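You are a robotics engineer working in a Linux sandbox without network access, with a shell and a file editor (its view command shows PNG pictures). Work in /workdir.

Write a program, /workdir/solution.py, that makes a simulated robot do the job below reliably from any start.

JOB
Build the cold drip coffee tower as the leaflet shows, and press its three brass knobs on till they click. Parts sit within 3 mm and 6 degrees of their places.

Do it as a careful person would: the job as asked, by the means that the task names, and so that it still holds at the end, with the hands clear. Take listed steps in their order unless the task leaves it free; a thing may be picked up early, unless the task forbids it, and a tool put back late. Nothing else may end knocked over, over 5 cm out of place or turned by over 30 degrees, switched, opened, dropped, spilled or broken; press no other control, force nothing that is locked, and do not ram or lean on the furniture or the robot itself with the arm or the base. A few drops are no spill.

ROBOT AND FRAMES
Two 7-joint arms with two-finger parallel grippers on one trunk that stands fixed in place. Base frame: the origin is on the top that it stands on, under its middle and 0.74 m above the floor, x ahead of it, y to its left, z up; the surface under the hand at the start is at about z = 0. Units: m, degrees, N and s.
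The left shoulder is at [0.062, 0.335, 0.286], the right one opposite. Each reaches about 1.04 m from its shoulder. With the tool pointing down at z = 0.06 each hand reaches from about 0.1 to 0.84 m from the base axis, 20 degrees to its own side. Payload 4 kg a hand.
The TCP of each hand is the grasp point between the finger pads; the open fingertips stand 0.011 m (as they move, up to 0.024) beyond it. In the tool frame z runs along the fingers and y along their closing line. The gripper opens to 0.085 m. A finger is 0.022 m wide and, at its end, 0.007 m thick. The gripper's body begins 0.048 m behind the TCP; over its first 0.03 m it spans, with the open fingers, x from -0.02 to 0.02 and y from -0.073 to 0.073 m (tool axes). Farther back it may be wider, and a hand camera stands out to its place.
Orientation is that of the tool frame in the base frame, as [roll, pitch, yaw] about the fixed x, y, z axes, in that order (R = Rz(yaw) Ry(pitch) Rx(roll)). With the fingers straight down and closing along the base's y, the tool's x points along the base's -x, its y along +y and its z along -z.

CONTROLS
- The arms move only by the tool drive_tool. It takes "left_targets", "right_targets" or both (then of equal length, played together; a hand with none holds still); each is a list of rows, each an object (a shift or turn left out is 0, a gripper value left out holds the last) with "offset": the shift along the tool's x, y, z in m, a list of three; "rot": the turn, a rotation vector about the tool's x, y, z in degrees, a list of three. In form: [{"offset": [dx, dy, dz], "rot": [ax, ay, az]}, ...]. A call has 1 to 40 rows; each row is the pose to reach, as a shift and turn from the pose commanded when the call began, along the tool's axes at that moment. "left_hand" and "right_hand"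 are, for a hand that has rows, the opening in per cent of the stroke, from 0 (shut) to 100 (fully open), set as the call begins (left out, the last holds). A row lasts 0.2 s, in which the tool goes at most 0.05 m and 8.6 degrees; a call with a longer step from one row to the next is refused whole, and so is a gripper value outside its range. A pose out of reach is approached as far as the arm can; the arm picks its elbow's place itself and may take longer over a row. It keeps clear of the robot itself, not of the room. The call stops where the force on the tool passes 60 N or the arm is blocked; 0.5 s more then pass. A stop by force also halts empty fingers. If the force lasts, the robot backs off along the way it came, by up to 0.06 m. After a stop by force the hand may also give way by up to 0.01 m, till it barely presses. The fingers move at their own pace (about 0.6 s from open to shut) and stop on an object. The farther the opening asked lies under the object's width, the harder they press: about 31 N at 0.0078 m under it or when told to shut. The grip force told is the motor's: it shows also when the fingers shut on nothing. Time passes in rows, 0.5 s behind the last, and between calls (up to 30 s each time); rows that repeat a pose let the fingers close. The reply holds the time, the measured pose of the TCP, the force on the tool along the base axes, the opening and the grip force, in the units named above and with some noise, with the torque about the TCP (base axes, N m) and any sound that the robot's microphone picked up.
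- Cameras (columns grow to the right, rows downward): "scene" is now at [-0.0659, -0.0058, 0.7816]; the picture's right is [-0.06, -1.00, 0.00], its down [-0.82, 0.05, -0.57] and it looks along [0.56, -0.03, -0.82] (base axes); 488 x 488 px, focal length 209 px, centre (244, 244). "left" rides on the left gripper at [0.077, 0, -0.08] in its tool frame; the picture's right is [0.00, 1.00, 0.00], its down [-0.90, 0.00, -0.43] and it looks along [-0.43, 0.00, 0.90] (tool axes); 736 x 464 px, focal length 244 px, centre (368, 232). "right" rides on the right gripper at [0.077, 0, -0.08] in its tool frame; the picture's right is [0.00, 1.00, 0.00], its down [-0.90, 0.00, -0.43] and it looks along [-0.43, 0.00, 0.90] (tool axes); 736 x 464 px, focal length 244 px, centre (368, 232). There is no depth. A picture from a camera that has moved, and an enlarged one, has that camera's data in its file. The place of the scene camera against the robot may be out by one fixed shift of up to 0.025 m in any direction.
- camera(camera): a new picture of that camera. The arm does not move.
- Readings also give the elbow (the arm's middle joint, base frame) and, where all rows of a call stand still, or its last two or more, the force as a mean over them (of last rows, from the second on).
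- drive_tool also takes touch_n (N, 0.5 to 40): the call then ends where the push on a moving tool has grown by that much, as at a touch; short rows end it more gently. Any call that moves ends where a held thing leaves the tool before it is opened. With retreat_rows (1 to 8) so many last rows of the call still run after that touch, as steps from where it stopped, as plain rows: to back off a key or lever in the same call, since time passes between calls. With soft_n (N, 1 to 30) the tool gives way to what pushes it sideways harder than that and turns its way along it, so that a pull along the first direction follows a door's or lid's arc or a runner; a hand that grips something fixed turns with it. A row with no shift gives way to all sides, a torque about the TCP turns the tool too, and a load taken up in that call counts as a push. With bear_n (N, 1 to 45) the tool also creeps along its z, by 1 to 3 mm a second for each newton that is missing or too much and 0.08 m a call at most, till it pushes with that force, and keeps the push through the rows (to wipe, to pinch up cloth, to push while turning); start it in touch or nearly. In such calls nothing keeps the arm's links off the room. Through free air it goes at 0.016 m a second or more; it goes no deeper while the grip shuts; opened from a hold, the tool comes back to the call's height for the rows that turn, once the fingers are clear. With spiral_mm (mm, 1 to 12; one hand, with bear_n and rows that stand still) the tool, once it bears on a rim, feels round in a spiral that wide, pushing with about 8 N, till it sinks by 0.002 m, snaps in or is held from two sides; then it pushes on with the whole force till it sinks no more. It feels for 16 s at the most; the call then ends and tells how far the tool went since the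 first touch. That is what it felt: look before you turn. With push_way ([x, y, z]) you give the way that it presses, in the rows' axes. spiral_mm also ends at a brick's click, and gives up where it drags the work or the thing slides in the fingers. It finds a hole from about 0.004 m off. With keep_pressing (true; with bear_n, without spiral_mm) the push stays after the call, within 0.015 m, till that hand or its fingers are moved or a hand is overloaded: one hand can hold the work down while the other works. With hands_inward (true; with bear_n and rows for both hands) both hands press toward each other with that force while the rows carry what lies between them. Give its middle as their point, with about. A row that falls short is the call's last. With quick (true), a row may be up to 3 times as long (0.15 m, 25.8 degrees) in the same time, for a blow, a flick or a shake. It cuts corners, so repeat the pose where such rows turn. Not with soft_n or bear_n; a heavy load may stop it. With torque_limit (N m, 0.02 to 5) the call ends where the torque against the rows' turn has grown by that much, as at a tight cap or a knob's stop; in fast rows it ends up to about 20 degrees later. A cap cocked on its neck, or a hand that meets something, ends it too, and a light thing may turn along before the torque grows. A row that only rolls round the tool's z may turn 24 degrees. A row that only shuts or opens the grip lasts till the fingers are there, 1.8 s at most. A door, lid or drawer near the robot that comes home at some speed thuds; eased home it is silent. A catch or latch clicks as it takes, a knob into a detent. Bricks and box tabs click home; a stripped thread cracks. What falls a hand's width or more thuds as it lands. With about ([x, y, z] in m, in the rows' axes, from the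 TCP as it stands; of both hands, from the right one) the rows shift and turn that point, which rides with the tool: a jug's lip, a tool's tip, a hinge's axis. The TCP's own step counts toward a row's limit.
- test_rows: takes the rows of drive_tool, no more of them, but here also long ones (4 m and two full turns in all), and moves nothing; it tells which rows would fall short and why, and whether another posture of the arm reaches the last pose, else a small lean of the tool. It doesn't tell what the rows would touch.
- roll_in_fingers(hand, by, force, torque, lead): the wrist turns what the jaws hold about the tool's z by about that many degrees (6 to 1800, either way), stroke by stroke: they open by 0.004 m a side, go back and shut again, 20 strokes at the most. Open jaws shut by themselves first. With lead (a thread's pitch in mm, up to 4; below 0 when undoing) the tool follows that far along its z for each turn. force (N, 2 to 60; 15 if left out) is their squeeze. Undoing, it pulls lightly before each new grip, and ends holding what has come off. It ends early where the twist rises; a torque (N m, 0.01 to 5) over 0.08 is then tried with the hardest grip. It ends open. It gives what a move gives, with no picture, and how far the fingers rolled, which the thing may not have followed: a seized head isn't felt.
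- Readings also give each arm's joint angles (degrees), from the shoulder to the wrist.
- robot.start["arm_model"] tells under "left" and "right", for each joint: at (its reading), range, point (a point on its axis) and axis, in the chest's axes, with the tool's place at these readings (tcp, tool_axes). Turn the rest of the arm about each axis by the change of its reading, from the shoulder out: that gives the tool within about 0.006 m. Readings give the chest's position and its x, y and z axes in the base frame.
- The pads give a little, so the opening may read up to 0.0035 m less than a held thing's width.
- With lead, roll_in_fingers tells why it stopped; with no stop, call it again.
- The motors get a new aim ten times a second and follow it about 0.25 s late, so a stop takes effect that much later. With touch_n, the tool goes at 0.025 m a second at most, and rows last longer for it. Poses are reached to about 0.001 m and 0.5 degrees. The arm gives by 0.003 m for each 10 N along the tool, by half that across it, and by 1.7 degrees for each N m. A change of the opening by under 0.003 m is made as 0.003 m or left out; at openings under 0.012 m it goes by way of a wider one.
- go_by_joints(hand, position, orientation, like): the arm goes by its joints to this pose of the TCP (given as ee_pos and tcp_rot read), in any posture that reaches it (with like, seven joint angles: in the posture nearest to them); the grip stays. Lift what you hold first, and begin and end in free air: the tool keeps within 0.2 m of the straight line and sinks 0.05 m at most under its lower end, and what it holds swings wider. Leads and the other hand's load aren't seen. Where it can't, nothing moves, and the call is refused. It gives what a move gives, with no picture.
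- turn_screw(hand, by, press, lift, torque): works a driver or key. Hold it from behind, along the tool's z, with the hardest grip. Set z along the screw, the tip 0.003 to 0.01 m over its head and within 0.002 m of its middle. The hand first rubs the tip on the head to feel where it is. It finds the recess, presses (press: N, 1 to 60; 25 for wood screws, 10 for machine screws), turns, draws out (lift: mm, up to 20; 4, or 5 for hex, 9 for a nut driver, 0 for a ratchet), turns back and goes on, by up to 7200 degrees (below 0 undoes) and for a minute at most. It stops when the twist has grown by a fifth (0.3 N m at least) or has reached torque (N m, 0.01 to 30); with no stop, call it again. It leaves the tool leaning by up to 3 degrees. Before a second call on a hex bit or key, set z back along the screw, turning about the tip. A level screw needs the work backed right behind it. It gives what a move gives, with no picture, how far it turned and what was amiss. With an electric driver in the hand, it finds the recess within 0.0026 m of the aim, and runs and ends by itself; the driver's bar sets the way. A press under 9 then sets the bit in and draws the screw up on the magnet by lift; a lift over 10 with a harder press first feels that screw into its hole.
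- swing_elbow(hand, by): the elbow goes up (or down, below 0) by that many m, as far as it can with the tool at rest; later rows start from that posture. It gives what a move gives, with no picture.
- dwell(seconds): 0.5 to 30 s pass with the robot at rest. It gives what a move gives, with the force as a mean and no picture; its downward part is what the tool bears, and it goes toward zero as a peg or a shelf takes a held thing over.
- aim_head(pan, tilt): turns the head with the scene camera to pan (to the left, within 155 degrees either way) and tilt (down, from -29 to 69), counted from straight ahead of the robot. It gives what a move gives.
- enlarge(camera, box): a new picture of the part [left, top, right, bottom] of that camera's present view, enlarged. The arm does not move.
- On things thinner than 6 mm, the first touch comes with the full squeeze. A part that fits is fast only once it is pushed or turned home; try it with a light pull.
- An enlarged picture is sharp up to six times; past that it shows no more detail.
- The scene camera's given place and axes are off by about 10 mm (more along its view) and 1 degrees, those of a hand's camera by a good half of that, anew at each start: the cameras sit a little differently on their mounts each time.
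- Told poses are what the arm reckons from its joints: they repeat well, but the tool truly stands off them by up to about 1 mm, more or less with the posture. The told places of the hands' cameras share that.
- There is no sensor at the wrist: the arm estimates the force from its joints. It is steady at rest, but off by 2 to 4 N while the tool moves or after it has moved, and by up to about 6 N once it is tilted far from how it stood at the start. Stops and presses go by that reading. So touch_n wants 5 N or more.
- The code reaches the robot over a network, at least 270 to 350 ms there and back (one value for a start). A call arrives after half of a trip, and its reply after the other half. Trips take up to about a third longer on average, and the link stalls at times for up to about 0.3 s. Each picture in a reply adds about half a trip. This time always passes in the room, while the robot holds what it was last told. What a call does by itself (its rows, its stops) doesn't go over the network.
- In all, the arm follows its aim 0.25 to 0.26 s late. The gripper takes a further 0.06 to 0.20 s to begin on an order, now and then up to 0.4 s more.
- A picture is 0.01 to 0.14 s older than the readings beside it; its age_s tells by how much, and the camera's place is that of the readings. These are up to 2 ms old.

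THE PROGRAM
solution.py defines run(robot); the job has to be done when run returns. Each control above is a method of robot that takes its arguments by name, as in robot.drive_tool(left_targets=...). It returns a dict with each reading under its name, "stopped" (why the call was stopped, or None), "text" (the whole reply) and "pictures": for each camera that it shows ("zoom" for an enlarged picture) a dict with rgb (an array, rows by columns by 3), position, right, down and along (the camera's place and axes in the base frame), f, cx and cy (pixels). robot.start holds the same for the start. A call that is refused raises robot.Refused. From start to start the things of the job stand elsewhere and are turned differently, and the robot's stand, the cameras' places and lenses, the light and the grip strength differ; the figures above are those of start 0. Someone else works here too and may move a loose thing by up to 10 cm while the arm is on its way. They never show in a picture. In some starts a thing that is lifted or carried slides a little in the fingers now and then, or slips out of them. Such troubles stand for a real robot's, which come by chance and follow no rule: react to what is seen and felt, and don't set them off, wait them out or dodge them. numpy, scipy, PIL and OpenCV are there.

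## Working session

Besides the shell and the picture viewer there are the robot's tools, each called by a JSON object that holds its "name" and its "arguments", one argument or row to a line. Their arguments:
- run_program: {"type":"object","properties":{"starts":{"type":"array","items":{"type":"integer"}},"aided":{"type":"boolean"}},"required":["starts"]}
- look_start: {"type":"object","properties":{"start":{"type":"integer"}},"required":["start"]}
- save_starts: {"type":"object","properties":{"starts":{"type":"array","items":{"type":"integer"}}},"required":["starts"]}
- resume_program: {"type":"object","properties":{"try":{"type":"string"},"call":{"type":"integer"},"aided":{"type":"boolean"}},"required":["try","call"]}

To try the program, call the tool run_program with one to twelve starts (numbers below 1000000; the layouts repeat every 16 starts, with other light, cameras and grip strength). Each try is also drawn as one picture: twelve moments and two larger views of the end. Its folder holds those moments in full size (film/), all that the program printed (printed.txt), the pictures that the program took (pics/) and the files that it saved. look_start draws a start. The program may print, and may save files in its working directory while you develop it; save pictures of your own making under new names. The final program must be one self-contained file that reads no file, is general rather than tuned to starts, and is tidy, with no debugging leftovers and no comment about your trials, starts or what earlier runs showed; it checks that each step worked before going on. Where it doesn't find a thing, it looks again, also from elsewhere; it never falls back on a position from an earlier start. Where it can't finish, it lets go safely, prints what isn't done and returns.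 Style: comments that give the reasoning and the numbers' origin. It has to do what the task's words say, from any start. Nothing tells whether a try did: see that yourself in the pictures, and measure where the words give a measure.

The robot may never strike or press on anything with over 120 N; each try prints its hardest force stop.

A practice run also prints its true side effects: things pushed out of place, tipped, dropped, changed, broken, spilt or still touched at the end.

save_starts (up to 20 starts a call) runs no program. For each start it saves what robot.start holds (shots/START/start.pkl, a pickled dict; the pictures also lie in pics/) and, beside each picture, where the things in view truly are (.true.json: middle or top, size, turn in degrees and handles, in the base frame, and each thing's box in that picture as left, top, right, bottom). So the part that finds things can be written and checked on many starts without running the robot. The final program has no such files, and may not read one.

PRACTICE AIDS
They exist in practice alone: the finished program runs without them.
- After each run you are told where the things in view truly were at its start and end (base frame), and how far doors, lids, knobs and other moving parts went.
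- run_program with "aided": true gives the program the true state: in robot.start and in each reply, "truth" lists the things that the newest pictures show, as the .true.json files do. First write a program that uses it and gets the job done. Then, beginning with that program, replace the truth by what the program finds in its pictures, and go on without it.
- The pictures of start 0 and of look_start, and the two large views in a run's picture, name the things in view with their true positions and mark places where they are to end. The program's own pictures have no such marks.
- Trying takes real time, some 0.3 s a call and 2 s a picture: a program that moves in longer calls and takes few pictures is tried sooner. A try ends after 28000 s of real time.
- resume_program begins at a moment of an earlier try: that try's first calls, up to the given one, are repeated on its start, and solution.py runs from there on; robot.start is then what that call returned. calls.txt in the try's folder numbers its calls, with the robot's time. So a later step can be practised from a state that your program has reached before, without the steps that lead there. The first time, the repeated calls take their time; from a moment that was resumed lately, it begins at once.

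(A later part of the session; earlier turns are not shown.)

```bash
cd /workdir && cat src/50_* src/60_*
```

```text
# ------------------------------------------------------------------------------ reach and room

SHOULDER = np.array([0.062, -0.335, 0.286])
UPPER_ARM, FOREARM, WRIST_TO_TCP = 0.421, 0.314, 0.310  # from the arm's model

Posture = namedtuple('Posture', 'elbow wrist stretch bend roll')


def pointing_down(heading):
    """Tool axes with the fingers straight down and the camera facing towards a heading."""
    return turn(UP * heading) @ np.diag([-1.0, 1, -1])


def posture(tool):
    """How the arm stands for a tool pose with its elbow up. bend and roll are the angles of its
    last two joints."""
    wrist = tool.p - WRIST_TO_TCP * tool.axis
    stretch, line = norm(wrist - SHOULDER), unit(wrist - SHOULDER)
    along = (UPPER_ARM ** 2 - FOREARM ** 2 + stretch ** 2) / (2 * stretch)
    aside = np.sqrt(max(UPPER_ARM ** 2 - along ** 2, 0))
    elbow = SHOULDER + along * line + aside * unit(UP - line[2] * line)
    forearm = wrist - elbow
    return Posture(elbow, wrist, stretch, angle(forearm, tool.axis), bearing(forearm @ tool.R))


def in_reach(tool):
    """Whether the arm takes this pose well short of its joints' stops (elbow straight at a
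    stretch of 0.735 and folded at 0.24, bend 117, roll 175) and with the wrist not straight."""
    arm = posture(tool)
    return 0.30 < arm.stretch < 0.71 and 18 < arm.bend < 110 and abs(arm.roll) < 145


def with_forearm(tool, points):
    """Points given in the tool frame, and points under the forearm, in the base frame."""
    arm = posture(tool)
    middle = arm.wrist + np.linspace(0, 1, 12)[:, None] * (arm.elbow - arm.wrist)
    under = grid([-0.025, 0, 0.025], [-0.025, 0, 0.025], [-0.05])
    return np.vstack([tool.out(points), (middle[:, None] + under).reshape(-1, 3)])


class Heights:
    """A map of how high things stand. Each further layer has them widened by one more cell.

    All counts as solid down to the table, so a hand that is clear of the map stays clear on its
    way straight up. The part about to be gripped (own) is in every layer, but isn't widened.
    """
    CELL, LAYERS = 2 * MM, 11
    CORNER, SIZE = np.array([-0.3, -1.1]), np.array([750, 900])

    def __init__(self, points, own=np.zeros((0, 3))):
        layers = [self.drawn(points)]
        for count in range(1, self.LAYERS):
            # Squares and crosses by turns widen a point to an octagon.
            form = cv2.MORPH_RECT if count % 2 else cv2.MORPH_CROSS
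            layers.append(cv2.dilate(layers[-1], cv2.getStructuringElement(form, (3, 3))))
        self.layers = np.maximum(layers, self.drawn(own))

    def cells(self, points):
        return np.clip((points[:, :2] - self.CORNER) // self.CELL, 0, self.SIZE - 1).astype(int).T

    def drawn(self, points):
        layer = np.full(self.SIZE, -1, np.float32)
        np.maximum.at(layer, tuple(self.cells(points)), points[:, 2].astype(np.float32))
        return layer

    def room(self, points):
        """How many layers the points stay above: 0 where they would strike something."""
        (i, j), z = self.cells(points), points[:, 2] - 0.5 * MM
        near = self.layers[-1, i, j] > z
        return int((self.layers[:, i[near], j[near]] <= z[near]).all(1).sum())

    def rise(self, points):
        """How far the points must rise to pass over the mat and 20 mm wide of all on it."""
        i, j = self.cells(points)
        return (np.maximum(self.layers[-1, i, j], MAT) - points[:, 2]).max()


ROW_SHIFT, ROW_RISE, ROW_TURN = 0.033, 0.026, 7  # together still under a row's 0.05 m and 8.6


def line(start, goal, step=ROW_SHIFT):
    """Poses on the straight way from start to goal, one for each row."""
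    spin = turn_vector(goal.R @ start.R.T)
    count = int(max(norm(goal.p - start.p) / step, norm(spin) / ROW_TURN)) + 1
    return [Pose(start.p + share * (goal.p - start.p), turn(share * spin) @ start.R)
            for share in np.linspace(0, 1, count + 1)[1:]]


def route(start, goal, points, heights):
    """Poses from start to goal that keep the points (tool frame) 18 mm over what they pass.

    The way goes no higher than it must, so that what slips out has only a short fall. It turns
    whichever way round keeps the last joint from its stop.
    """
    leans = [swing(-UP, pose.axis) for pose in (start, goal)]
    first, last = (bearing(-lean.T @ pose.R[:, 0]) for lean, pose in zip(leans, (start, goal)))
    lean, change = turn_vector(leans[0]), turn_vector(leans[1]) - turn_vector(leans[0])
    ways = []
    for spin in wrap(last - first) + np.array([0, 360, -360]):
        count = int(max(norm(level(goal.p - start.p)) / ROW_SHIFT,
                        (abs(spin) + norm(change)) / ROW_TURN)) + 1
        ways.append([Pose(start.p + share * (goal.p - start.p),
                          turn(lean + share * change) @ pointing_down(first + share * spin))
                     for share in np.linspace(0, 1, count + 1)])
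    way = min(ways, key=lambda way: (max(abs(posture(p).roll) for p in way) > 172, len(way)))
    z = np.array([pose.p[2] + heights.rise(with_forearm(pose, points)) + 0.018 for pose in way])
    # Each row also clears what its neighbours must, as the arm lags and rounds corners.
    z = np.max([z, np.r_[z[1:], goal.p[2]], np.r_[start.p[2], z[:-1]]], 0)
    z = np.minimum(np.maximum.accumulate(z), np.maximum.accumulate(z[::-1])[::-1])
    rows = np.arange(len(z))
    z = (z - ROW_RISE * np.abs(rows - rows[:, None])).max(1)
    way = [Pose([*pose.p[:2], height], pose.R) for pose, height in zip(way, z)]
    return line(start, way[0], ROW_RISE) + way + way[-1:] + line(way[-1], goal, ROW_RISE)


# --------------------------------------------------------------------------------------- grips

# Beside the part, the fingers open 8 mm a side to take it and 4.5 mm a side to let it go.
TAKE_GAP, LEAVE_GAP = 16 * MM, 9 * MM
PITCHES = [0, 180] + [sign * pitch for pitch in (10, 20, 30, 45, 60, 75, 90, 110, 135, 160)
                      for sign in (1, -1)]

Hold = namedtuple('Hold', 'cost shape width pose')  # pose is the part's in the tool frame
Plan = namedtuple('Plan', 'cost hold take goal')  # the tool's pose to take it, the part's to end


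@lru_cache(maxsize=None)
def holds(shape):
    """The ways to have a part between the pads. Best is its grip point in their middle and
    10 mm from their tips, with 12 mm of it or more touching them."""
    found = []
    for (width, bottom, top, best), pitch, flip, (x, depth) in product(
            shape.grips, PITCHES, [0] if shape.round else [0, 180],
            grid([0, -3.5, 3.5, -7, 7], [10, 13, 7, 4, 1])):
        R, tip = turn(NORTH * (180 + pitch)) @ turn(UP * flip), tip_reach(width)
        pose = Pose([x * MM, 0, tip - depth * MM] - R @ [0, shape.grip_y, best], R)
        along = pose.out(grid([0], [shape.grip_y], np.arange(bottom + MM / 2, top, MM)))
        touching = ((np.abs(along[:, 0]) < PAD) & (np.abs(along[:, 2] - tip + 0.018) < 0.018)).sum()
        if touching >= min(6, len(along)):
            cost = 0.5 * abs(depth - 10) + 0.4 * abs(x) + max(12 - touching, 0)
            found.append(Hold(cost, shape, width, pose))
    return found


def easiest(tools, points, heights, floor, rise, limit):
    """The tool pose that costs least, if under limit, with its cost. Tilt and a lack of room
    cost; the pose must be in reach, also lifted by rise, and keep the hand over the floor."""
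    best = None
    for tool in tools:
        cost = angle(tool.axis, -UP) / 12
        if cost < min(limit, 7.6) and in_reach(tool) and in_reach(tool.shifted(UP * rise)):
            hand = with_forearm(tool, points)
            room = heights.room(hand) if hand[:, 2].min() > floor + MM else 0
            cost += 24 / 2 ** room + abs(posture(tool).roll) / 1000
            if room and cost < limit:
                best, limit = tool, cost
    return best, limit


def spins(thing):
    """The poses of a part that can't be told from its present one."""
    return [thing.pose @ Pose([0, 0, 0], turn(UP * spin))
            for spin in range(0, 360, 10 if thing.shape.round else 360)]


def plan_grip(thing, goals, entry, obstacles, limit=60):
    """The cheapest way to take a thing and set it down in one of the goals, or None."""
    starts, floor = spins(thing), np.clip(thing.skin[:, 2].min(), 0, MAT)
    here, there = Heights(obstacles, thing.skin), Heights(obstacles)
    ups = [np.array([pose.R[2] for pose in poses]) for poses in (starts, goals)]

    def least_tilt_cost(hold):
        return [angle(up, -hold.pose.R[2]).min() / 12 for up in ups]

    best = None
    for hold in sorted(holds(thing.shape), key=lambda hold: hold.cost + sum(least_tilt_cost(hold))):
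        taking, leaving = least_tilt_cost(hold)
        if hold.cost + taking + leaving >= limit:
            break
        back = hold.pose.inverse()
        tools = [tool for tool in (pose @ back for pose in starts)
                 if all(norm(turn_vector(tool.R @ R.T)) > 15 for R in thing.failed)]
        take, cost = easiest(tools, hand_points(hold.width + TAKE_GAP, hold.width), here, floor, 0.15,
                             limit - hold.cost - leaving)
        if take:
            leave, more = easiest([pose @ back for pose in goals],
                                  hand_points(hold.width + LEAVE_GAP, hold.width), there, MAT,
                                  entry + 0.06, limit - hold.cost - cost)
            if leave:
                limit = hold.cost + cost + more
                best = Plan(limit, hold, take, leave @ hold.pose)
    return best


# ------------------------------------------------------------------------------------- the arm

class Mishap(Exception):
    """Something did not go as planned, and is worth another try."""


class Arm:
    """The right arm, its camera and its load. Moves are reckoned from the measured pose, so
    errors do not add up and a stop needs no bookkeeping."""

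    def __init__(self, robot):
        self.robot, self.camera = robot, Camera()
        self.load = None  # the Hold of what is in the fingers
        self.clicks = 0
        self.read(robot.start)
        self.wide = View(robot.start['pictures']['right'], self.camera, self.pose, self.opening)
        self.mount = self.pose.inverse() @ self.wide.told

    @staticmethod
    def pose_in(reply, hand):
        axes = Rotation.from_euler('xyz', reply[f'{hand}_tcp_rot'], degrees=True).as_matrix()
        return Pose(reply[f'{hand}_ee_pos'], axes)

    def read(self, reply):
        self.pose, self.opening = self.pose_in(reply, 'right'), reply['right_width']
        self.clicks += len(re.findall('heard:.*(snap|click)', reply['text']))
        if self.load and (self.opening < self.load.width - 6 * MM
                          or 'left the tool' in (reply['stopped'] or '')):
            self.load = None
            raise Mishap('it slipped out of the fingers')
        return reply

    @staticmethod
    def rows(start, path):
        return [{'offset': start.into(pose.p).tolist(),
                 'rot': turn_vector(start.R.T @ pose.R).tolist()} for pose in path]

    def drive(self, path, opening=None, **options):
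        """Plays a list of poses, in as many calls as it takes. Tells whether it got to the end."""
        if opening is not None:
            options['right_hand'] = 100 * min(opening / STROKE, 1)
        while path:
            # A call takes 40 rows, and a rotation vector can't tell turns of over half a circle.
            turned = np.cumsum([norm(turn_vector(a.R.T @ b.R))
                                for a, b in zip([self.pose] + path, path[:40])])
            count = int((turned < 160).sum())
            now, path = path[:count], path[count:]
            reply = self.read(self.robot.drive_tool(right_targets=self.rows(self.pose, now),
                                                    **options))
            if reply['stopped'] or not self.is_at(now[-1], 5 * MM):
                return False
        return True

    def is_at(self, pose, near):
        return norm(pose.p - self.pose.p) < near and norm(turn_vector(pose.R.T @ self.pose.R)) < 1.5

    def stay(self, count, **options):
        self.drive([self.pose] * count, **options)

    def set_opening(self, opening):
        self.stay(2, opening=opening)

    def lift(self, rise):
        """Goes straight up. After a press the first try may only take the force off."""
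        goal = self.pose.shifted(UP * rise)
        for _ in range(3):
            if self.drive(line(self.pose, goal, 0.015)):
                return
        raise Mishap('the hand could not rise')

    def plumb(self, goal, touch, step=4 * MM, opening=None):
        """Lines up over the goal and goes down to it, or till the push grows by touch (N)."""
        over = Pose([*goal.p[:2], self.pose.p[2]], goal.R)
        self.drive(line(self.pose, over, step) + line(over, goal, step), opening, touch_n=touch)

    def look(self, points=None, box=None):
        """A picture, enlarged up to 2.5 times about the points, or of a box, or whole."""
        size = self.wide.size
        if points is not None:
            pixels = self.wide.pixels((self.pose @ self.mount).into(points))
            low, high = pixels.min(0) - 20, pixels.max(0) + 20
            half = size / 2 * np.clip(((high - low) / size).max(), 0.4, 1)
            middle = np.clip((low + high) / 2, half, size - half)
            box = *(middle - half), *(middle + half)
        box = [int(round(edge)) for edge in box or (0, 0, *size)]
        reply = self.robot.enlarge(camera='right', box=box)
        return View(reply['pictures']['zoom'], self.camera, self.pose, self.opening)

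    def park_left_arm(self):
        """One hand does the whole job, so the other waits high up on its own side."""
        start = self.pose_in(self.robot.start, 'left')
        over = Pose([*start.p[:2], max(start.p[2], LEFT_PARK[2])], start.R)
        path = line(start, over) + line(over, Pose(LEFT_PARK, start.R))
        self.read(self.robot.drive_tool(left_targets=self.rows(start, path[:40])))

    def go_home(self):
        """Rises, and takes the posture that the planning assumes: elbow up, joints mid-range."""
        self.drive(line(self.pose, Pose([*self.pose.p[:2], HOME.p[2]], self.pose.R)))
        self.read(self.robot.go_by_joints(
            hand='right', position=HOME.p.tolist(), like=HOME_JOINTS,
            orientation=Rotation.from_matrix(HOME.R).as_euler('xyz', degrees=True).tolist()))


LEFT_PARK = 0.28, 0.56, 0.36
HOME = Pose([0.43, -0.26, 0.39], pointing_down(135))  # mid-reach, over the tower and the leaflet
HOME_JOINTS = [11, 10, 0, 80, 0, 90, -56]
```

```bash
cd /workdir && cat src/70_* src/80_*
```

```text
# ----------------------------------------------------------------------------------- the table

# Bold colours are sought first; what they take up is then ruled out for grey steel and glass.
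SEARCH_ORDER = SHELF, BOWL, CUP, LID, NEEDLE, SHORT_POST, KNOB, SIEVE, LONG_POST, BEAKER
# Places to survey from, in the base plate's frame: two rows along the mat, high enough to pass
# over the 0.265 m leaflet. The box is the part of the picture that looks down past the fingers.
STATIONS = [(x, y, 0.332) for x, y in
            ((0, -0.04), (-0.22, -0.04), (-0.26, 0.12), (0, 0.12), (0.26, 0.12), (0.22, -0.04))]
DOWN_BOX = 145, 0, 591, 281
ON_MAT = [0.01, 0.01, 0.1 * MM, 0.1, 0.1, 2]  # slack of the base, which can only slide and spin
NUDGED = [3 * MM, 3 * MM, 1 * MM, 2, 2, 2]  # slack of a part that was seen before


class Table:
    """What stands where, the looking that keeps it known, and the hand's way between things."""

    def __init__(self, arm):
        self.arm = arm
        self.tower = []  # the base, then the parts in their order
        self.loose, self.holders = [], []
        self.clutter = np.zeros((0, 3))  # points of the leaflet and whatever else is no part
        self.bare = np.zeros((0, 3))  # places on the mat

    @property
    def things(self):
        return self.tower + self.loose

    def missing(self, shape):
        return (sum(step.shape is shape for step in STEPS)
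                - sum(thing.shape is shape for thing in self.things))

    def others(self, thing):
        return [other for other in self.things if other is not thing]

    def obstacles(self, but=None):
        # Print gives points some 20 mm apart and none on the margin, so each stands for a patch.
        patch = grid(*[spaced(-14 * MM, 14 * MM, 2 * MM)] * 2, [0])
        return np.vstack([(self.clutter[:, None] + patch).reshape(-1, 3)]
                         + [thing.skin for thing in self.others(but) + self.holders])

    def moving_points(self):
        arm = self.arm
        points = hand_points(round(arm.opening, 2), 0)
        if arm.load:
            points = np.vstack([points, arm.load.pose.out(arm.load.shape.skin[::3])])
        return points

    def travel(self, goal, opening=None):
        heights = Heights(self.obstacles())
        for _ in range(3):
            if self.arm.drive(route(self.arm.pose, goal, self.moving_points(), heights), opening):
                return
        raise Mishap('the arm did not get where it should')

    def hover(self, point, heading):
        """Points the hand down from as near to a point as its reach and the room allow."""
        heights = Heights(self.obstacles())
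        for share in np.linspace(0, 1, 21):
            place = point + share * level(HOME.p - point)
            outward = bearing(place - SHOULDER)
            tool = Pose(place, pointing_down(outward + np.clip((heading - outward) % 360, 45, 315)))
            rise = heights.rise(with_forearm(tool, self.moving_points())) + 0.02
            tool = tool.shifted(UP * max(rise, 0))
            if in_reach(tool):
                break
        self.travel(tool)

    def look_round(self, point, height):
        """Three pictures of a place; turning the hand swings its camera round it."""
        outward, views = bearing(point - SHOULDER), []
        turns = [90, 180, 270]
        for heading in turns if posture(self.arm.pose).roll > 0 else turns[::-1]:
            self.hover(level(point) + UP * height, outward + heading)
            views.append(self.arm.look(box=DOWN_BOX))
        return views

    def survey(self, shift=0.0, pairs=None):
        """Pictures of the whole mat. pairs, if given, takes wide pairs that show its surround."""
        arm, base, views = self.arm, self.tower[0].pose, []
        for station in STATIONS:
            self.hover(base.out(station + NORTH * shift), bearing(base.R[:, 1]))
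            views.append(arm.look(box=DOWN_BOX))
            if pairs is not None and station[1] > 0:
                first = arm.look()
                aside = arm.pose.R[:, 1] * np.sign(arm.pose.into(HOME.p)[1]) * 0.022
                arm.drive([arm.pose.shifted(aside)])
                pairs.append((first, arm.look()))
        return views

    def find_base(self):
        for shift, heading in product((0, 0.2), (135, 225, 60, 300)):
            self.hover(HOME.p + NORTH * shift, heading)
            view = self.arm.look()
            self.arm.camera.balance([view])
            for merit, base in search(BASE, [view], tiles(HOME.p, 0.55), []):
                if merit > SURE:
                    return base
        raise Mishap('the base is nowhere to be seen')

    def explore(self):
        """Finds the base, calibrates the camera on it, and finds all else."""
        base, pairs = self.find_base(), []
        self.tower = [base]
        views = self.survey(pairs=pairs)
        self.arm.camera.balance(views)
        self.clutter = np.vstack([raised_points(*pair) for pair in pairs])
        base.pose = resting(BASE, 0, bearing(base.pose.R[:, 0]), MAT).shifted(level(base.pose.p))
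        refine(base, views, ON_MAT, reach=8 * MM, calibrate=True)
        # Seen from several sides, the camera's own offset comes apart from the base's place.
        # At 0.18 m the fingers still pass over the tallest part.
        close = self.look_round(base.middle, 0.18)
        for reach in 8 * MM, 4 * MM, 2 * MM:
            refine(base, views + close, ON_MAT, reach=reach, calibrate=True)
        if support(base, close) < SURE:
            raise Mishap('the camera could not be calibrated on the base')
        self.clutter = np.vstack([raised_points(*pair) for pair in pairs])
        self.note_bare_mat(views)
        self.follow_up(self.take_stock(views, self.kit_tiles(0.22), fallen=False))
        self.holders = [Thing(shape, Pose([*thing.pose.out(EAST * x)[:2], MAT], thing.pose.R))
                        for thing in self.loose for shape, x in HOLDERS.get(thing.shape, ())]

    def kit_tiles(self, aside):
        base = self.tower[0].pose
        spots = tiles(base.p, 0.6)
        return spots[(np.abs(base.into(spots))[:, :2] < [aside + 0.25, aside]).all(1)]

    def note_bare_mat(self, views):
        spots = self.tower[0].pose.out(grid(spaced(-0.36, 0.36, 0.015), spaced(-0.2, 0.2, 0.015), [0]))
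        ring = spots[:, None] + circle(0, 0, 0.03, 0, 1)[0]
        votes = 0
        for view in views:
            pixels = view.project(ring)
            votes += (view.likeness(pixels, WHITE) * view.shows(pixels)).mean(1) > 0.85
        self.bare = spots[votes >= 2]

    def take_stock(self, views, spots, fallen=True):
        """Checks the loose parts that the pictures show and seeks the missing ones about the
        spots. Returns the places of finds that were too faint to be believed."""
        for thing in list(self.loose):
            shown = sum(view.shows(view.project(thing.middle), 30)
                        and not view.blocked(thing.middle[None], self.others(thing))[0]
                        for view in views)
            if shown > 1 and fit(thing, views, NUDGED, self.others(thing)) < SURE:
                self.loose.remove(thing)
        faint = []
        for shape in filter(self.missing, SEARCH_ORDER):
            for merit, thing in search(shape, views, spots, self.things, self.missing(shape), fallen):
                if merit > SURE:
                    self.loose.append(thing)
                else:
                    faint.append(thing.middle)
        # The picture pairs also gave points on the parts, which mustn't stay when those are gone.
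        parts = cKDTree(np.vstack([thing.skin[::9, :2] for thing in self.things]))
        self.clutter = self.clutter[(parts.query(self.clutter[:, :2])[0] > 0.03)
                                    | (self.clutter[:, 2] > 0.16)]
        return faint

    def follow_up(self, places):
        for place in places:
            if any(map(self.missing, SEARCH_ORDER)):
                self.take_stock(self.look_round(place, 0.26), tiles(place, 0.1))

    def seek_missing(self):
        """Surveys anew, each time from other places, till no part is missing."""
        for shift in 0.04, -0.06:
            if any(map(self.missing, SEARCH_ORDER)):
                self.follow_up(self.take_stock(self.survey(shift), self.kit_tiles(0.28)))

    def free_spots(self, thing):
        """Two places on the bare mat, with room round them and not far from a thing."""
        room = cKDTree(self.obstacles(thing)[::5, :2]).query(self.bare[:, :2])[0]
        merit = np.minimum(room, 0.1) - 0.1 * norm(self.bare - thing.middle)
        merit[room < 0.045] = -np.inf
        spots = []
        while len(spots) < 2 and np.isfinite(merit).any():
            spots.append(level(self.bare[np.argmax(merit)]))
            merit[norm(self.bare - spots[-1]) < 0.15] = -np.inf
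        return spots


# ------------------------------------------------------------------------------------- the job

TOUCH = 8  # N; clear of the force reading's 4 N of error in motion
# A part goes in from 1.5 mm off. If it stands on a rim thrice, the places round about are tried.
PROBES = [np.zeros(3)] * 3 + [towards(way) * 2 * MM for way in (0, 180, 60, 240, 120, 300)]
TRIES = 8  # for each step, counting those that only stand a fallen part up again


class Builder:
    def __init__(self, robot):
        self.arm = Arm(robot)
        self.table = Table(self.arm)
        self.troubles = Mishap, robot.Refused

    def build(self):
        self.arm.park_left_arm()
        self.arm.go_home()
        self.table.explore()
        self.table.seek_missing()
        for step in STEPS:
            self.insist(step)
            if step.shape is KNOB:
                self.press(self.table.tower[-1])

    def insist(self, step):
        trouble = None
        for _ in range(TRIES):
            try:
                if trouble is not None and self.recover(step, trouble):
                    return
                trouble = None
                if self.attempt(step):
                    return
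            except self.troubles as mishap:
                print(f'{step.shape.name}: {mishap}')
                trouble = self.arm.pose.p
        raise Mishap(f'the {step.shape.name} could not be fitted')

    def recover(self, step, place):
        """Frees the hand and looks at how things stand now. True if the part is home after all."""
        arm, table = self.arm, self.table
        if arm.load:
            self.put_aside()
        views = table.look_round(place, 0.26)
        if table.missing(step.shape) and self.is_home(step, views):
            return True
        table.follow_up(table.take_stock(views, tiles(place, 0.17)))
        table.seek_missing()
        return False

    def attempt(self, step):
        """Takes a part and fits it (True), or only stands it up better (False)."""
        thing, plan, entry, final = self.choose(step)
        self.take(thing, plan)
        self.clicks = self.arm.clicks
        placed = self.set_down(plan.goal, entry, self.bearer(step) if final else None)
        view = self.arm.look(placed.skin)
        if final:
            if not self.is_home(step, [view]):
                raise Mishap('it is not seen in its place')
        elif fit(placed, [view], NUDGED, self.table.things) > SURE:
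            self.table.loose.append(placed)
        else:
            raise Mishap('it did not stay as it was set down')
        return final

    # Where parts go.

    def bearer(self, step):
        return [thing for thing in self.table.tower if thing.shape is step.on][-1]

    def home(self, step):
        """The part's pose in the tower: lined up with its bearer, at the leaflet's height."""
        x, y, z = np.array(step.place) * MM
        under = self.bearer(step).pose
        R = turn(UP * bearing(under.R[:, 0]))
        return Pose(level(under.p) + R @ [x, y, MAT + z], R)

    def is_home(self, step, views):
        """Looks for the part in its place, and enters it as fitted or, if crooked, as loose."""
        table, home = self.table, self.home(step)
        thing = Thing(step.shape, home)
        starts = [home.shifted(UP * share * step.entry * MM) for share in (0, 0.5, 1)]
        if fit(thing, views, [2 * MM] * 3 + [3, 3, 1], table.things, starts=starts) < SURE:
            return False
        if norm(thing.middle - home.out(step.shape.middle)) < 3 * MM and thing.tilt < 5:
            table.tower.append(Thing(step.shape, home))
            return True
        if len(views) > 1:
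            table.loose.append(thing)
        return False

    def rests(self, thing):
        """Ways to put a part aside, as (cost, poses, entry). One that is upside down may need
        two turns, as the hand near the table can't tilt it by more than some 110 degrees."""
        shape, table = thing.shape, self.table
        if shape is NEEDLE:
            for holder in table.holders:
                if holder.shape is BLOCK:
                    yield 0, spins(Thing(shape, holder.pose.shifted(UP * 2 * MM))), shape.sunk
        stances = {NEEDLE: [(10, 86)], LID: [(0, 0), (4, 25)]}.get(shape, [(0, 0)])
        if thing.tilt > 125 and shape is not LID:
            stances = stances + [(10, 90)]
        for spot, (cost, tilt) in product(table.free_spots(thing), stances):
            yield cost, [resting(shape, sign * tilt, heading, MAT).shifted(spot)
                         for sign in ((1, -1) if tilt else (1,))
                         for heading in range(0, 360, 10)], 0

    def choose(self, step):
        """The part that is easiest to fit and the plan for it. One that lies is stood up first,
        unless it goes into the tower more easily as it is."""
        table, options = self.table, []
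        for thing in table.loose:
            if thing.shape is step.shape:
                obstacles, entry = table.obstacles(thing), step.entry * MM
                plan = plan_grip(thing, spins(Thing(step.shape, self.home(step))), entry, obstacles)
                if plan:
                    options.append((plan.cost, thing, plan, entry, True))
                if thing.tilt > 30 or not plan:
                    for cost, goals, entry in self.rests(thing):
                        limit = min([60] + [option[0] for option in options]) - cost
                        plan = plan_grip(thing, goals, entry, obstacles, limit)
                        if plan:
                            options.append((plan.cost + cost, thing, plan, entry, False))
        if not options:
            raise Mishap('none is to be seen where the hand can take it')
        return min(options, key=lambda option: option[0])[1:]

    # Handling.

    def take(self, thing, plan):
        arm, table, hold = self.arm, self.table, plan.hold
        opening = hold.width + TAKE_GAP
        # The last look is from close by, with the fingertips 30 mm over the part. Fingers that
        # must open further do so only on the way down, where the plan has found room for it.
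        rise = thing.skin[:, 2].max() + 0.03 - plan.take.out(UP * tip_reach(0))[2]
        table.travel(plan.take.shifted(UP * rise), opening if opening < arm.opening else None)
        before = thing.pose
        if fit(thing, [arm.look(thing.skin)], NUDGED, table.others(thing)) < SURE:
            raise Mishap('it is no longer where it was')
        if thing.tilt < 3:
            thing.pose = thing.pose.turned(swing(thing.pose.axis, before.axis), thing.middle)
        tool = thing.pose @ before.inverse() @ plan.take
        arm.plumb(tool, TOUCH, opening=opening)
        # The edge of the mat may stop a finger a little early, which does no harm.
        reached = arm.is_at(tool, 5 * MM)
        if reached:
            arm.set_opening(0)
        if not reached or abs(arm.opening - hold.width) > 3.5 * MM:
            thing.failed.append(tool.R)
            arm.set_opening(opening)
            arm.lift(rise)
            raise Mishap('the fingers did not get hold of it')
        table.loose.remove(thing)
        arm.load = hold._replace(pose=hold.pose.shifted((tool.p - arm.pose.p)[2] * arm.pose.R[2]))

    def measure(self, bearer):
        """One picture tells how the part now sits in the fingers and where its bearer is, so
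        that the errors of camera and arm drop out. Returns how far the tower was out."""
        arm, table = self.arm, self.table
        held = Thing(arm.load.shape, arm.pose @ arm.load.pose)
        view = arm.look(np.vstack([thing.skin for thing in (held, bearer) if thing]))
        # The pads fix the part across their faces; it can slide down, and swing between them.
        across, pinch = arm.pose.R[:, 1], arm.pose.out(UP * (tip_reach(arm.opening) - 0.01))
        side = unit(np.cross(across, UP))
        frame = np.c_[side, across, np.cross(side, across)]
        for swings in (0,), (-12, 12, -25, 25, -40, 40):
            starts = [(arm.pose @ arm.load.pose).turned(turn(across * by), pinch)
                      .shifted(-UP * slide * MM) for by in swings for slide in (0, 5, 10, 16)]
            if fit(held, [view], [1.5 * MM, 1 * MM, 4 * MM, 0.7, 2.5, 1], table.things, frame,
                   starts) > SURE:
                break
        arm.load = arm.load._replace(pose=arm.pose.inverse() @ held.pose)
        if not bearer:
            return Pose([0, 0, 0])
        seen, others = Thing(bearer.shape, bearer.pose), table.others(bearer) + [held]
        merit = fit(seen, [view], [3 * MM, 3 * MM, 0.4 * MM, 0.3, 0.3, 1], others)
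        if merit < SURE and len(view.edges(bearer, others)[0]) > 80:
            raise Mishap('the tower is not where it was')
        spin = turn(UP * turn_vector(seen.pose.R @ bearer.pose.R.T)[2])
        shift = Pose(level(seen.pose.p) - spin @ level(bearer.pose.p), spin)
        for thing in table.tower:
            thing.pose = shift @ thing.pose
        return shift

    def set_down(self, goal, entry, bearer=None):
        """Brings the load to a pose, lets go, and rises. Returns the thing as it should stand."""
        arm, table = self.arm, self.table
        for aside in PROBES:
            over = (goal @ arm.load.pose.inverse()).shifted(UP * (entry + 0.02))
            if arm.is_at(over, 0.02):
                arm.drive(line(arm.pose, over))
            else:
                table.travel(over)
            goal = self.measure(bearer) @ goal
            tool = goal @ arm.load.pose.inverse()
            # After a large correction, the part is measured again from where it then hangs.
            if norm(level(tool.p - arm.pose.p)) < 0.012 and angle(tool.axis, arm.pose.axis) < 8:
                if self.lower(tool.shifted(aside), entry):
                    break
                arm.lift(over.p[2] - arm.pose.p[2])
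        else:
            raise Mishap('it would not go into its place')
        placed = Thing(arm.load.shape, goal)
        self.let_go(placed.skin[:, 2].max())
        return placed

    def lower(self, tool, entry):
        """Lowers the load till it touches. Tells whether it went in or stands on a rim."""
        arm = self.arm
        arm.plumb(tool.shifted(UP * (entry + 4 * MM)), TOUCH)
        arm.plumb(tool.shifted(-UP * (6 if entry else 14) * MM), TOUCH)
        return arm.pose.p[2] - tool.p[2] < (0.6 * entry if entry else 10 * MM)

    def let_go(self, top):
        """Opens just enough, and rises till the fingertips are 30 mm over a height."""
        arm = self.arm
        width, arm.load = arm.load.width, None
        arm.set_opening(width + LEAVE_GAP)
        arm.lift(max(top + 0.03 - arm.pose.out(UP * tip_reach(width))[2], 0.02))

    def put_aside(self):
        arm, table = self.arm, self.table
        held, heights = Thing(arm.load.shape, arm.pose @ arm.load.pose), Heights(table.obstacles())
        for _, goals, entry in self.rests(held):
            tool, _ = easiest([goal @ arm.load.pose.inverse() for goal in goals],
                              hand_points(arm.load.width + LEAVE_GAP, arm.load.width), heights,
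                              MAT, entry + 0.06, 60)
            if tool:
                table.loose.append(self.set_down(tool @ arm.load.pose, entry))
                return

    def press(self, knob):
        """Presses a knob with the shut fingertips till it clicks, which takes 12 to 20 N."""
        arm = self.arm
        tool = Pose(knob.pose.out(UP * (KNOB.height + tip_reach(0))),
                    swing(arm.pose.axis, -UP) @ arm.pose.R)
        for force in 25, 38:
            if arm.clicks == self.clicks:
                arm.drive(line(arm.pose, tool.shifted(UP * 0.012), 0.015), opening=0)
                arm.plumb(tool.shifted(-UP * 0.02), force, step=1.5 * MM)
                arm.lift(0.025)
        if arm.clicks == self.clicks:
            print('Not sure: a knob was pressed with 38 N, but no click was heard.')

    def withdraw(self):
        """Sets down whatever is still held, and takes the hand clear of the tower."""
        arm = self.arm
        for action in self.put_aside, self.put_anywhere:
            if arm.load:
                with suppress(*self.troubles):
                    action()
        with suppress(*self.troubles):
            self.table.travel(HOME)

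    def put_anywhere(self):
        """The last resort: over the barest place, down till the load touches, and open."""
        arm = self.arm
        held = Thing(arm.load.shape, arm.pose @ arm.load.pose)
        for spot in self.table.free_spots(held)[:1]:
            self.table.travel(Pose(arm.pose.p + level(spot - held.middle), arm.pose.R))
        arm.plumb(Pose(level(arm.pose.p), arm.pose.R), TOUCH)
        self.let_go(arm.pose.p[2] + 0.06)


def run(robot):
    builder = Builder(robot)
    try:
        builder.build()
        print('The tower is built.')
    except builder.troubles as mishap:
        left = STEPS[max(len(builder.table.tower) - 1, 0):]
        print(f'Stopped: {mishap}. Not fitted:', ', '.join(step.shape.name for step in left))
    builder.withdraw()
```

```bash
cd /workdir && cat dev/debug.py dev/lib.py dev/t14.py dev/ed.py
```

```text
# ---- development only
import pickle, time, traceback, os
np.set_printoptions(precision=1, suppress=True, linewidth=250)
_D = dict(n=0, t=0.0, truth={}, arm=None)
def log(*a):
    with open('log.txt', 'a') as f: print(f"[{_D['t']:6.1f}]", *a, file=f)
_NAMES = {'long post':'long post','short post':'short post','tower shelf':'shelf','coffee beaker':'beaker','amber grounds cup':'cup','spreader sieve':'sieve','blue water bowl':'bowl','valve needle':'needle','bowl lid':'lid','brass knob':'knob','tower base':'base'}
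def _err(thing):
    c = [(norm(thing.middle - k['centre']), k) for k in _D.get('last_truth') or [] if _NAMES.get(k['name']) == thing.shape.name]
    if not c: return ''
    e, k = min(c, key=lambda x: x[0])
    return f"err {(thing.middle - k['centre']) * 1e3} true tilt {k['tilt']}"
def _say(thing): return f"{thing.shape.name} {thing.middle * 1e3} tilt {thing.tilt:.1f} {_err(thing)}"
class _Robot:
    def __init__(s, robot): s.r = robot; s.start = robot.start; s.Refused = robot.Refused; s.calls = 0
    def __getattr__(s, name):
        def call(**kw):
            s.calls += 1
            try: r = getattr(s.r, name)(**kw)
            except s.r.Refused as e:
                log('REFUSED', name, e); raise
            _D['t'] = r.get('time_s', _D['t'])
            if name == 'enlarge' and not _D['n']: log(list(r), r['text'], {k: v for k, v in r['pictures']['zoom'].items() if k != 'rgb'})
            if name == 'enlarge': _D['last_truth'] = r.get('truth'); _D['pic'] = r['pictures']['zoom']
            else:
                opts = {k: v for k, v in kw.items() if not k.endswith('targets')}
                heard = re.findall('heard:.*', r['text'])
                log(f'  #{s.calls}', name[:5], len(kw.get('right_targets', [])), {k: np.round(v, 1).tolist() for k, v in opts.items() if k != 'hand'}, '->', np.array(r['right_ee_pos']) * 1e3, 'F', r['right_wrist_force'], 'w', round(r['right_width'] * 1e3, 1), 'q', np.round(r['right_joint angles']).astype(int), 'ez', round(r['right_elbow'][2], 2), re.sub('stopped in (row .*?) : the force on the tool changed by as much.*', r'TOUCH \1', (r['stopped'] or '').replace('(right hand)', ''))[:200], *heard)
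                if 'spiral_mm' in kw: log(r['text'][-300:])
            return r
        return call
_look = Arm.look
def look(self, *a, **k):
    v = _look(self, *a, **k); _D['n'] += 1; v.n = _D['n']
    os.makedirs('v', exist_ok=True)
    pic = dict(_D['pic']); pic['rgb'] = cv2.imencode('.png', pic['rgb'])[1]
    pickle.dump(dict(pic=pic, p=v.tool.p, R=v.tool.R, w=self.opening, truth=_D['last_truth'], error=self.camera.error, white=self.camera.white), open(f"v/{v.n:03d}.pkl", 'wb'))
    return v
Arm.look = look
_fit = fit
def fit(thing, views, slack, others, frame=np.eye(3), starts=None):
    before = thing.middle; p0 = thing.pose
    m = _fit(thing, views, slack, others, frame, starts); _D['k'] = _D.get('k', 0) + 1
    pack = lambda t: (t.shape.name, t.pose.p, t.pose.R)
    pickle.dump(dict(thing=pack(thing), before=(p0.p, p0.R), views=[v.n for v in views], slack=slack, others=[pack(t) for t in others], frame=frame, starts=[(s.p, s.R) for s in starts or []], error=views[0].camera.error, white=views[0].camera.white, merit=m), open(f"v/fit{_D['k']:03d}.pkl", 'wb'))
    log(f"FIT{_D['k']}", [v.n for v in views], f'{m:.2f}', 'moved', (thing.middle - before) * 1e3, _say(thing))
    return m
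_search = search
def search(shape, views, *a, **k):
    t0 = time.process_time(); F = _search(shape, views, *a, **k)
    log('SEARCH', shape.name, [v.n for v in views], f'{time.process_time() - t0:.1f}s', *[f'\n          {m:.2f} {_say(t)}' for m, t in F]); return F
_choose = Builder.choose
def choose(self, step):
    t0 = time.process_time(); log('=====', step.shape.name, len(self.table.tower))
    pack = lambda t: (t.shape.name, t.pose.p, t.pose.R); T = self.table
    pickle.dump(dict(tower=[pack(t) for t in T.tower], loose=[pack(t) for t in T.loose], holders=[pack(t) for t in T.holders], clutter=T.clutter, bare=T.bare, error=self.arm.camera.error, white=self.arm.camera.white), open(f"v/state{self.arm.robot.calls:03d}.pkl", 'wb'))
    thing, plan, entry, final = r = _choose(self, step); leave = plan.goal @ plan.hold.pose.inverse()
    log('PLAN', _say(thing), f'cost {plan.cost:.2f} hold {plan.hold.cost:.1f} final {final} take tilt {angle(plan.take.axis, -UP):.0f} head {bearing(-plan.take.R[:, 0]):.0f} leave tilt {angle(leave.axis, -UP):.0f} head {bearing(-leave.R[:, 0]):.0f} {time.process_time() - t0:.1f}s')
    return r
Builder.choose = choose
_lower = Builder.lower
def lower(self, tool, entry):
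    ok = _lower(self, tool, entry); log('LOWER', ok, (self.arm.pose.p - tool.p) * 1e3); return ok
Builder.lower = lower
_explore = Table.explore
def explore(self):
    _explore(self); c = self.arm.camera
    log('CAL', c.error[:3] * 1e3, np.degrees(c.error[3:]) * 10, c.white, self.tower[0].pose.p * 1e3, bearing(self.tower[0].pose.R[:, 0]), 'clutter', len(self.clutter), 'bare', len(self.bare))
Table.explore = explore
def print(*a, _p=print, **k):
    if 'file' not in k: log('PRINT', *a)
    _p(*a, **k)
_run = run
def run(robot):
    try: _run(_Robot(robot))
    except Exception:
        log(traceback.format_exc()); raise
    import resource; log('END cpu', time.process_time(), 'MB', resource.getrusage(0).ru_maxrss // 1024)
import glob,pickle,sys,os
src=''.join(open(f).read() for f in sorted(glob.glob('/workdir/src/[0-9]*.py')))
exec(compile(src,'/workdir/dev/all.py','exec'),globals()); open('/workdir/dev/all.py','w').write(src)
NAMES={'long post':LONG_POST,'short post':SHORT_POST,'tower shelf':SHELF,'coffee beaker':BEAKER,'amber grounds cup':CUP,'spreader sieve':SIEVE,'blue water bowl':BOWL,'valve needle':NEEDLE,'bowl lid':LID,'brass knob':KNOB,'tower base':BASE}
def load(f,cam):
    d=pickle.load(open(f,'rb')); v=View(d['pic'],cam,Pose(d['p'],d['R']),d['w']); v.truth=d.get('truth'); v.file=f; return v
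def from_truth(t):
    s=NAMES[t['name']]; R=turn(UP*t['yaw']); return Thing(s,Pose(np.array(t['centre'])-R@s.middle,R))
def draw(v,things,others=(),sc=1,crop=None):
    im=cv2.resize(v.rgb,None,fx=sc,fy=sc,interpolation=cv2.INTER_CUBIC)
    for t in things:
        for p in v.edges(t,others)[1]: cv2.circle(im,tuple(int(round(c)) for c in (p+.5)*sc-.5),1,(255,0,255),-1)
    if crop:
        c=((v.project(things[0].middle)+.5)*sc).astype(int); im=cv2.copyMakeBorder(im,crop,crop,crop,crop,0); c=np.clip(c,0,v.size*sc-1)
        im=im[c[1]+crop//2:c[1]+crop//2+crop,c[0]+crop//2:c[0]+crop//2+crop].copy()
    return im
def save(name,ims,cols):
    ims=list(ims)
    while len(ims)%cols: ims.append(ims[0]*0)
    cv2.imwrite(name,np.vstack([np.hstack(ims[i:i+cols]) for i in range(0,len(ims),cols)])[:,:,::-1])
def label(im,s):
    cv2.putText(im,s,(2,12),0,.42,(255,255,0),1); return im
np.set_printoptions(precision=2,suppress=True,linewidth=200)
def calib(run):
    cam=Camera(); V=[load(f,cam) for f in sorted(glob.glob(run+'/*cal[012].pkl'))]
    o=V[0].tool.p*[1,1,0]+UP*MAT; b=Thing(BASE,Pose(o,turn(UP*135)))
    refine(b,V,[.01,.01,1e-4,.1,.1,2],reach=.008,calibrate=True); refine(b,V,[.01,.01,1e-4,.1,.1,2],reach=.002,calibrate=True)
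    ring=b.pose.out(circle(0,.012,.12,0,.005)[0]); px=np.vstack([v.sample(v.smooth,v.project(ring)[None])[0][v.shows(v.project(ring))&~v.blocked(ring,[])] for v in V])
    px=px[px.min(1)>.7*px.max(1)]; cam.white=np.median(px[px.sum(1)>=np.median(px.sum(1))],0)
    return cam,b,V
def calib2(run):
    cam,b,V=calib(run); S=[load(f,cam) for f in sorted(glob.glob(run+'/survey*.pkl'))]
    refine(b,V+S,[.01,.01,1e-4,.1,.1,2],reach=.004,calibrate=True)
    return cam,b,V,S
def draw2(v,t,others=(),size=380):
    pts,px,ac=v.edges(t,others); near=max(1.3,.5*MM*v.f/norm(t.middle-v.pose.p))
    gap,clear=v.nearest_edges(px,ac,.6*near); ok=(np.abs(gap)<near)&(clear>.3)
    lo,hi=px.min(0),px.max(0); c=(lo+hi)/2; sc=size/((hi-lo).max()*1.15)
    M=np.array([[sc,0,size/2-sc*c[0]],[0,sc,size/2-sc*c[1]]]); im=cv2.warpAffine(v.rgb,M,(size,size),flags=cv2.INTER_CUBIC)
    im=(255*(im/255.)**.7).astype(np.uint8)
    for p,o in zip(px,ok): cv2.circle(im,tuple(int(round(x)) for x in M@[*p,1]),1,(0,255,0) if o else (255,0,255),-1)
    return im
SH={s.name:s for s in [*NAMES.values(),PEG,BLOCK,RAIL]}
def unpack(t): return Thing(SH[t[0]],Pose(t[1],t[2]))
def loadv(run,n,cam=None):
    d=pickle.load(open(f'/workdir/runs/{run}/v/{n:03d}.pkl','rb')); pic=dict(d['pic']); pic['rgb']=cv2.imdecode(pic['rgb'],1)
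    if cam is None: cam=Camera(); cam.set_error(d['error']); cam.white=d['white']
    v=View(pic,cam,Pose(d['p'],d['R']),d['w']); v.truth=d.get('truth'); v.n=n; return v
def loadfit(run,k):
    d=pickle.load(open(f'/workdir/runs/{run}/v/fit{k:03d}.pkl','rb')); cam=Camera(); cam.set_error(d['error']); cam.white=d['white']
    d['V']=[loadv(run,n,cam) for n in d['views']]; d['t']=unpack(d['thing']); d['O']=[unpack(o) for o in d['others']]
    d['t0']=Thing(d['t'].shape,Pose(*d['before'])); d['S']=[Pose(*s) for s in d['starts']] or None; return d
from lib import *
import time
def states(run):
    out={}
    for f in sorted(glob.glob(f'/workdir/runs/{run}/v/state*.pkl')):
        d=pickle.load(open(f,'rb')); out.setdefault(len(d['tower'])-1,d)
    return out
def builder(d):
    B=Builder.__new__(Builder); T=B.table=Table(None)
    T.tower,T.loose,T.holders=([unpack(t) for t in d[k]] for k in ('tower','loose','holders')); T.clutter,T.bare=d['clutter'],d['bare']
    return B,T
def show(B,step,thing):
    t0=time.time()
    try: th,plan,entry,final=B.choose(step)
    except Mishap as e: return None,f'NONE {time.time()-t0:.0f}s'
    leave=plan.goal@plan.hold.pose.inverse(); h=plan.hold
    return (plan,final),f"c{plan.cost:4.1f} h{h.cost:.1f} w{h.width*1e3:.0f} pitch {angle(-h.pose.axis,UP):3.0f} fin{final*1} tilt {angle(plan.take.axis,-UP):2.0f}/{angle(leave.axis,-UP):2.0f} goal{angle(plan.goal.axis,UP):3.0f} {time.time()-t0:.0f}s"
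if __name__=='__main__':
    rng=np.random.default_rng(int(sys.argv[1])); runs=sorted(r.split('/')[-1] for r in glob.glob('/workdir/runs/014*'))
    for i in map(int,sys.argv[3:]):
      step=STEPS[i]
      for tilt in step.shape.fallen if step.shape.round else (0,):
        for rep in range(int(sys.argv[2])):
            run=rng.choice(runs); B,T=builder(states(run)[i]); same=[t for t in T.loose if t.shape is step.shape]; old=same[0]
            T.loose.remove(old); tree=cKDTree(T.obstacles()[::3,:2]); rest=same[1:]
            for _ in range(200):
                spot=old.middle+rng.uniform(0,.8)*(T.tower[0].middle-old.middle)+rng.normal(0,.04,3)
                t=Thing(step.shape,resting(step.shape,tilt,rng.uniform(0,360),MAT).shifted(level(spot)))
                gap=tree.query(t.skin[::5,:2])[0].min()
                if gap>.001: break
            T.loose.append(t)
            # only the fallen one is offered
            T.holders+=rest; T.loose=[x for x in T.loose if x not in rest]
            r,s=show(B,step,t); more=''
            if r and not r[1]:
                T.loose.remove(t); t=Thing(t.shape,r[0].goal); T.loose.append(t); more=' => '+show(B,step,t)[1]
            print(i,step.shape.name,tilt,run[-2:],f'gap {gap*1e3:3.0f}',s,more,flush=True)
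def sub(p,a,b):
    import glob
    p=glob.glob(f'/workdir/src/{p}*')[0] if '/' not in p else '/workdir/'+p
    s=open(p).read(); assert s.count(a)==1,(p,a,s.count(a)); open(p,'w').write(s.replace(a,b))
```

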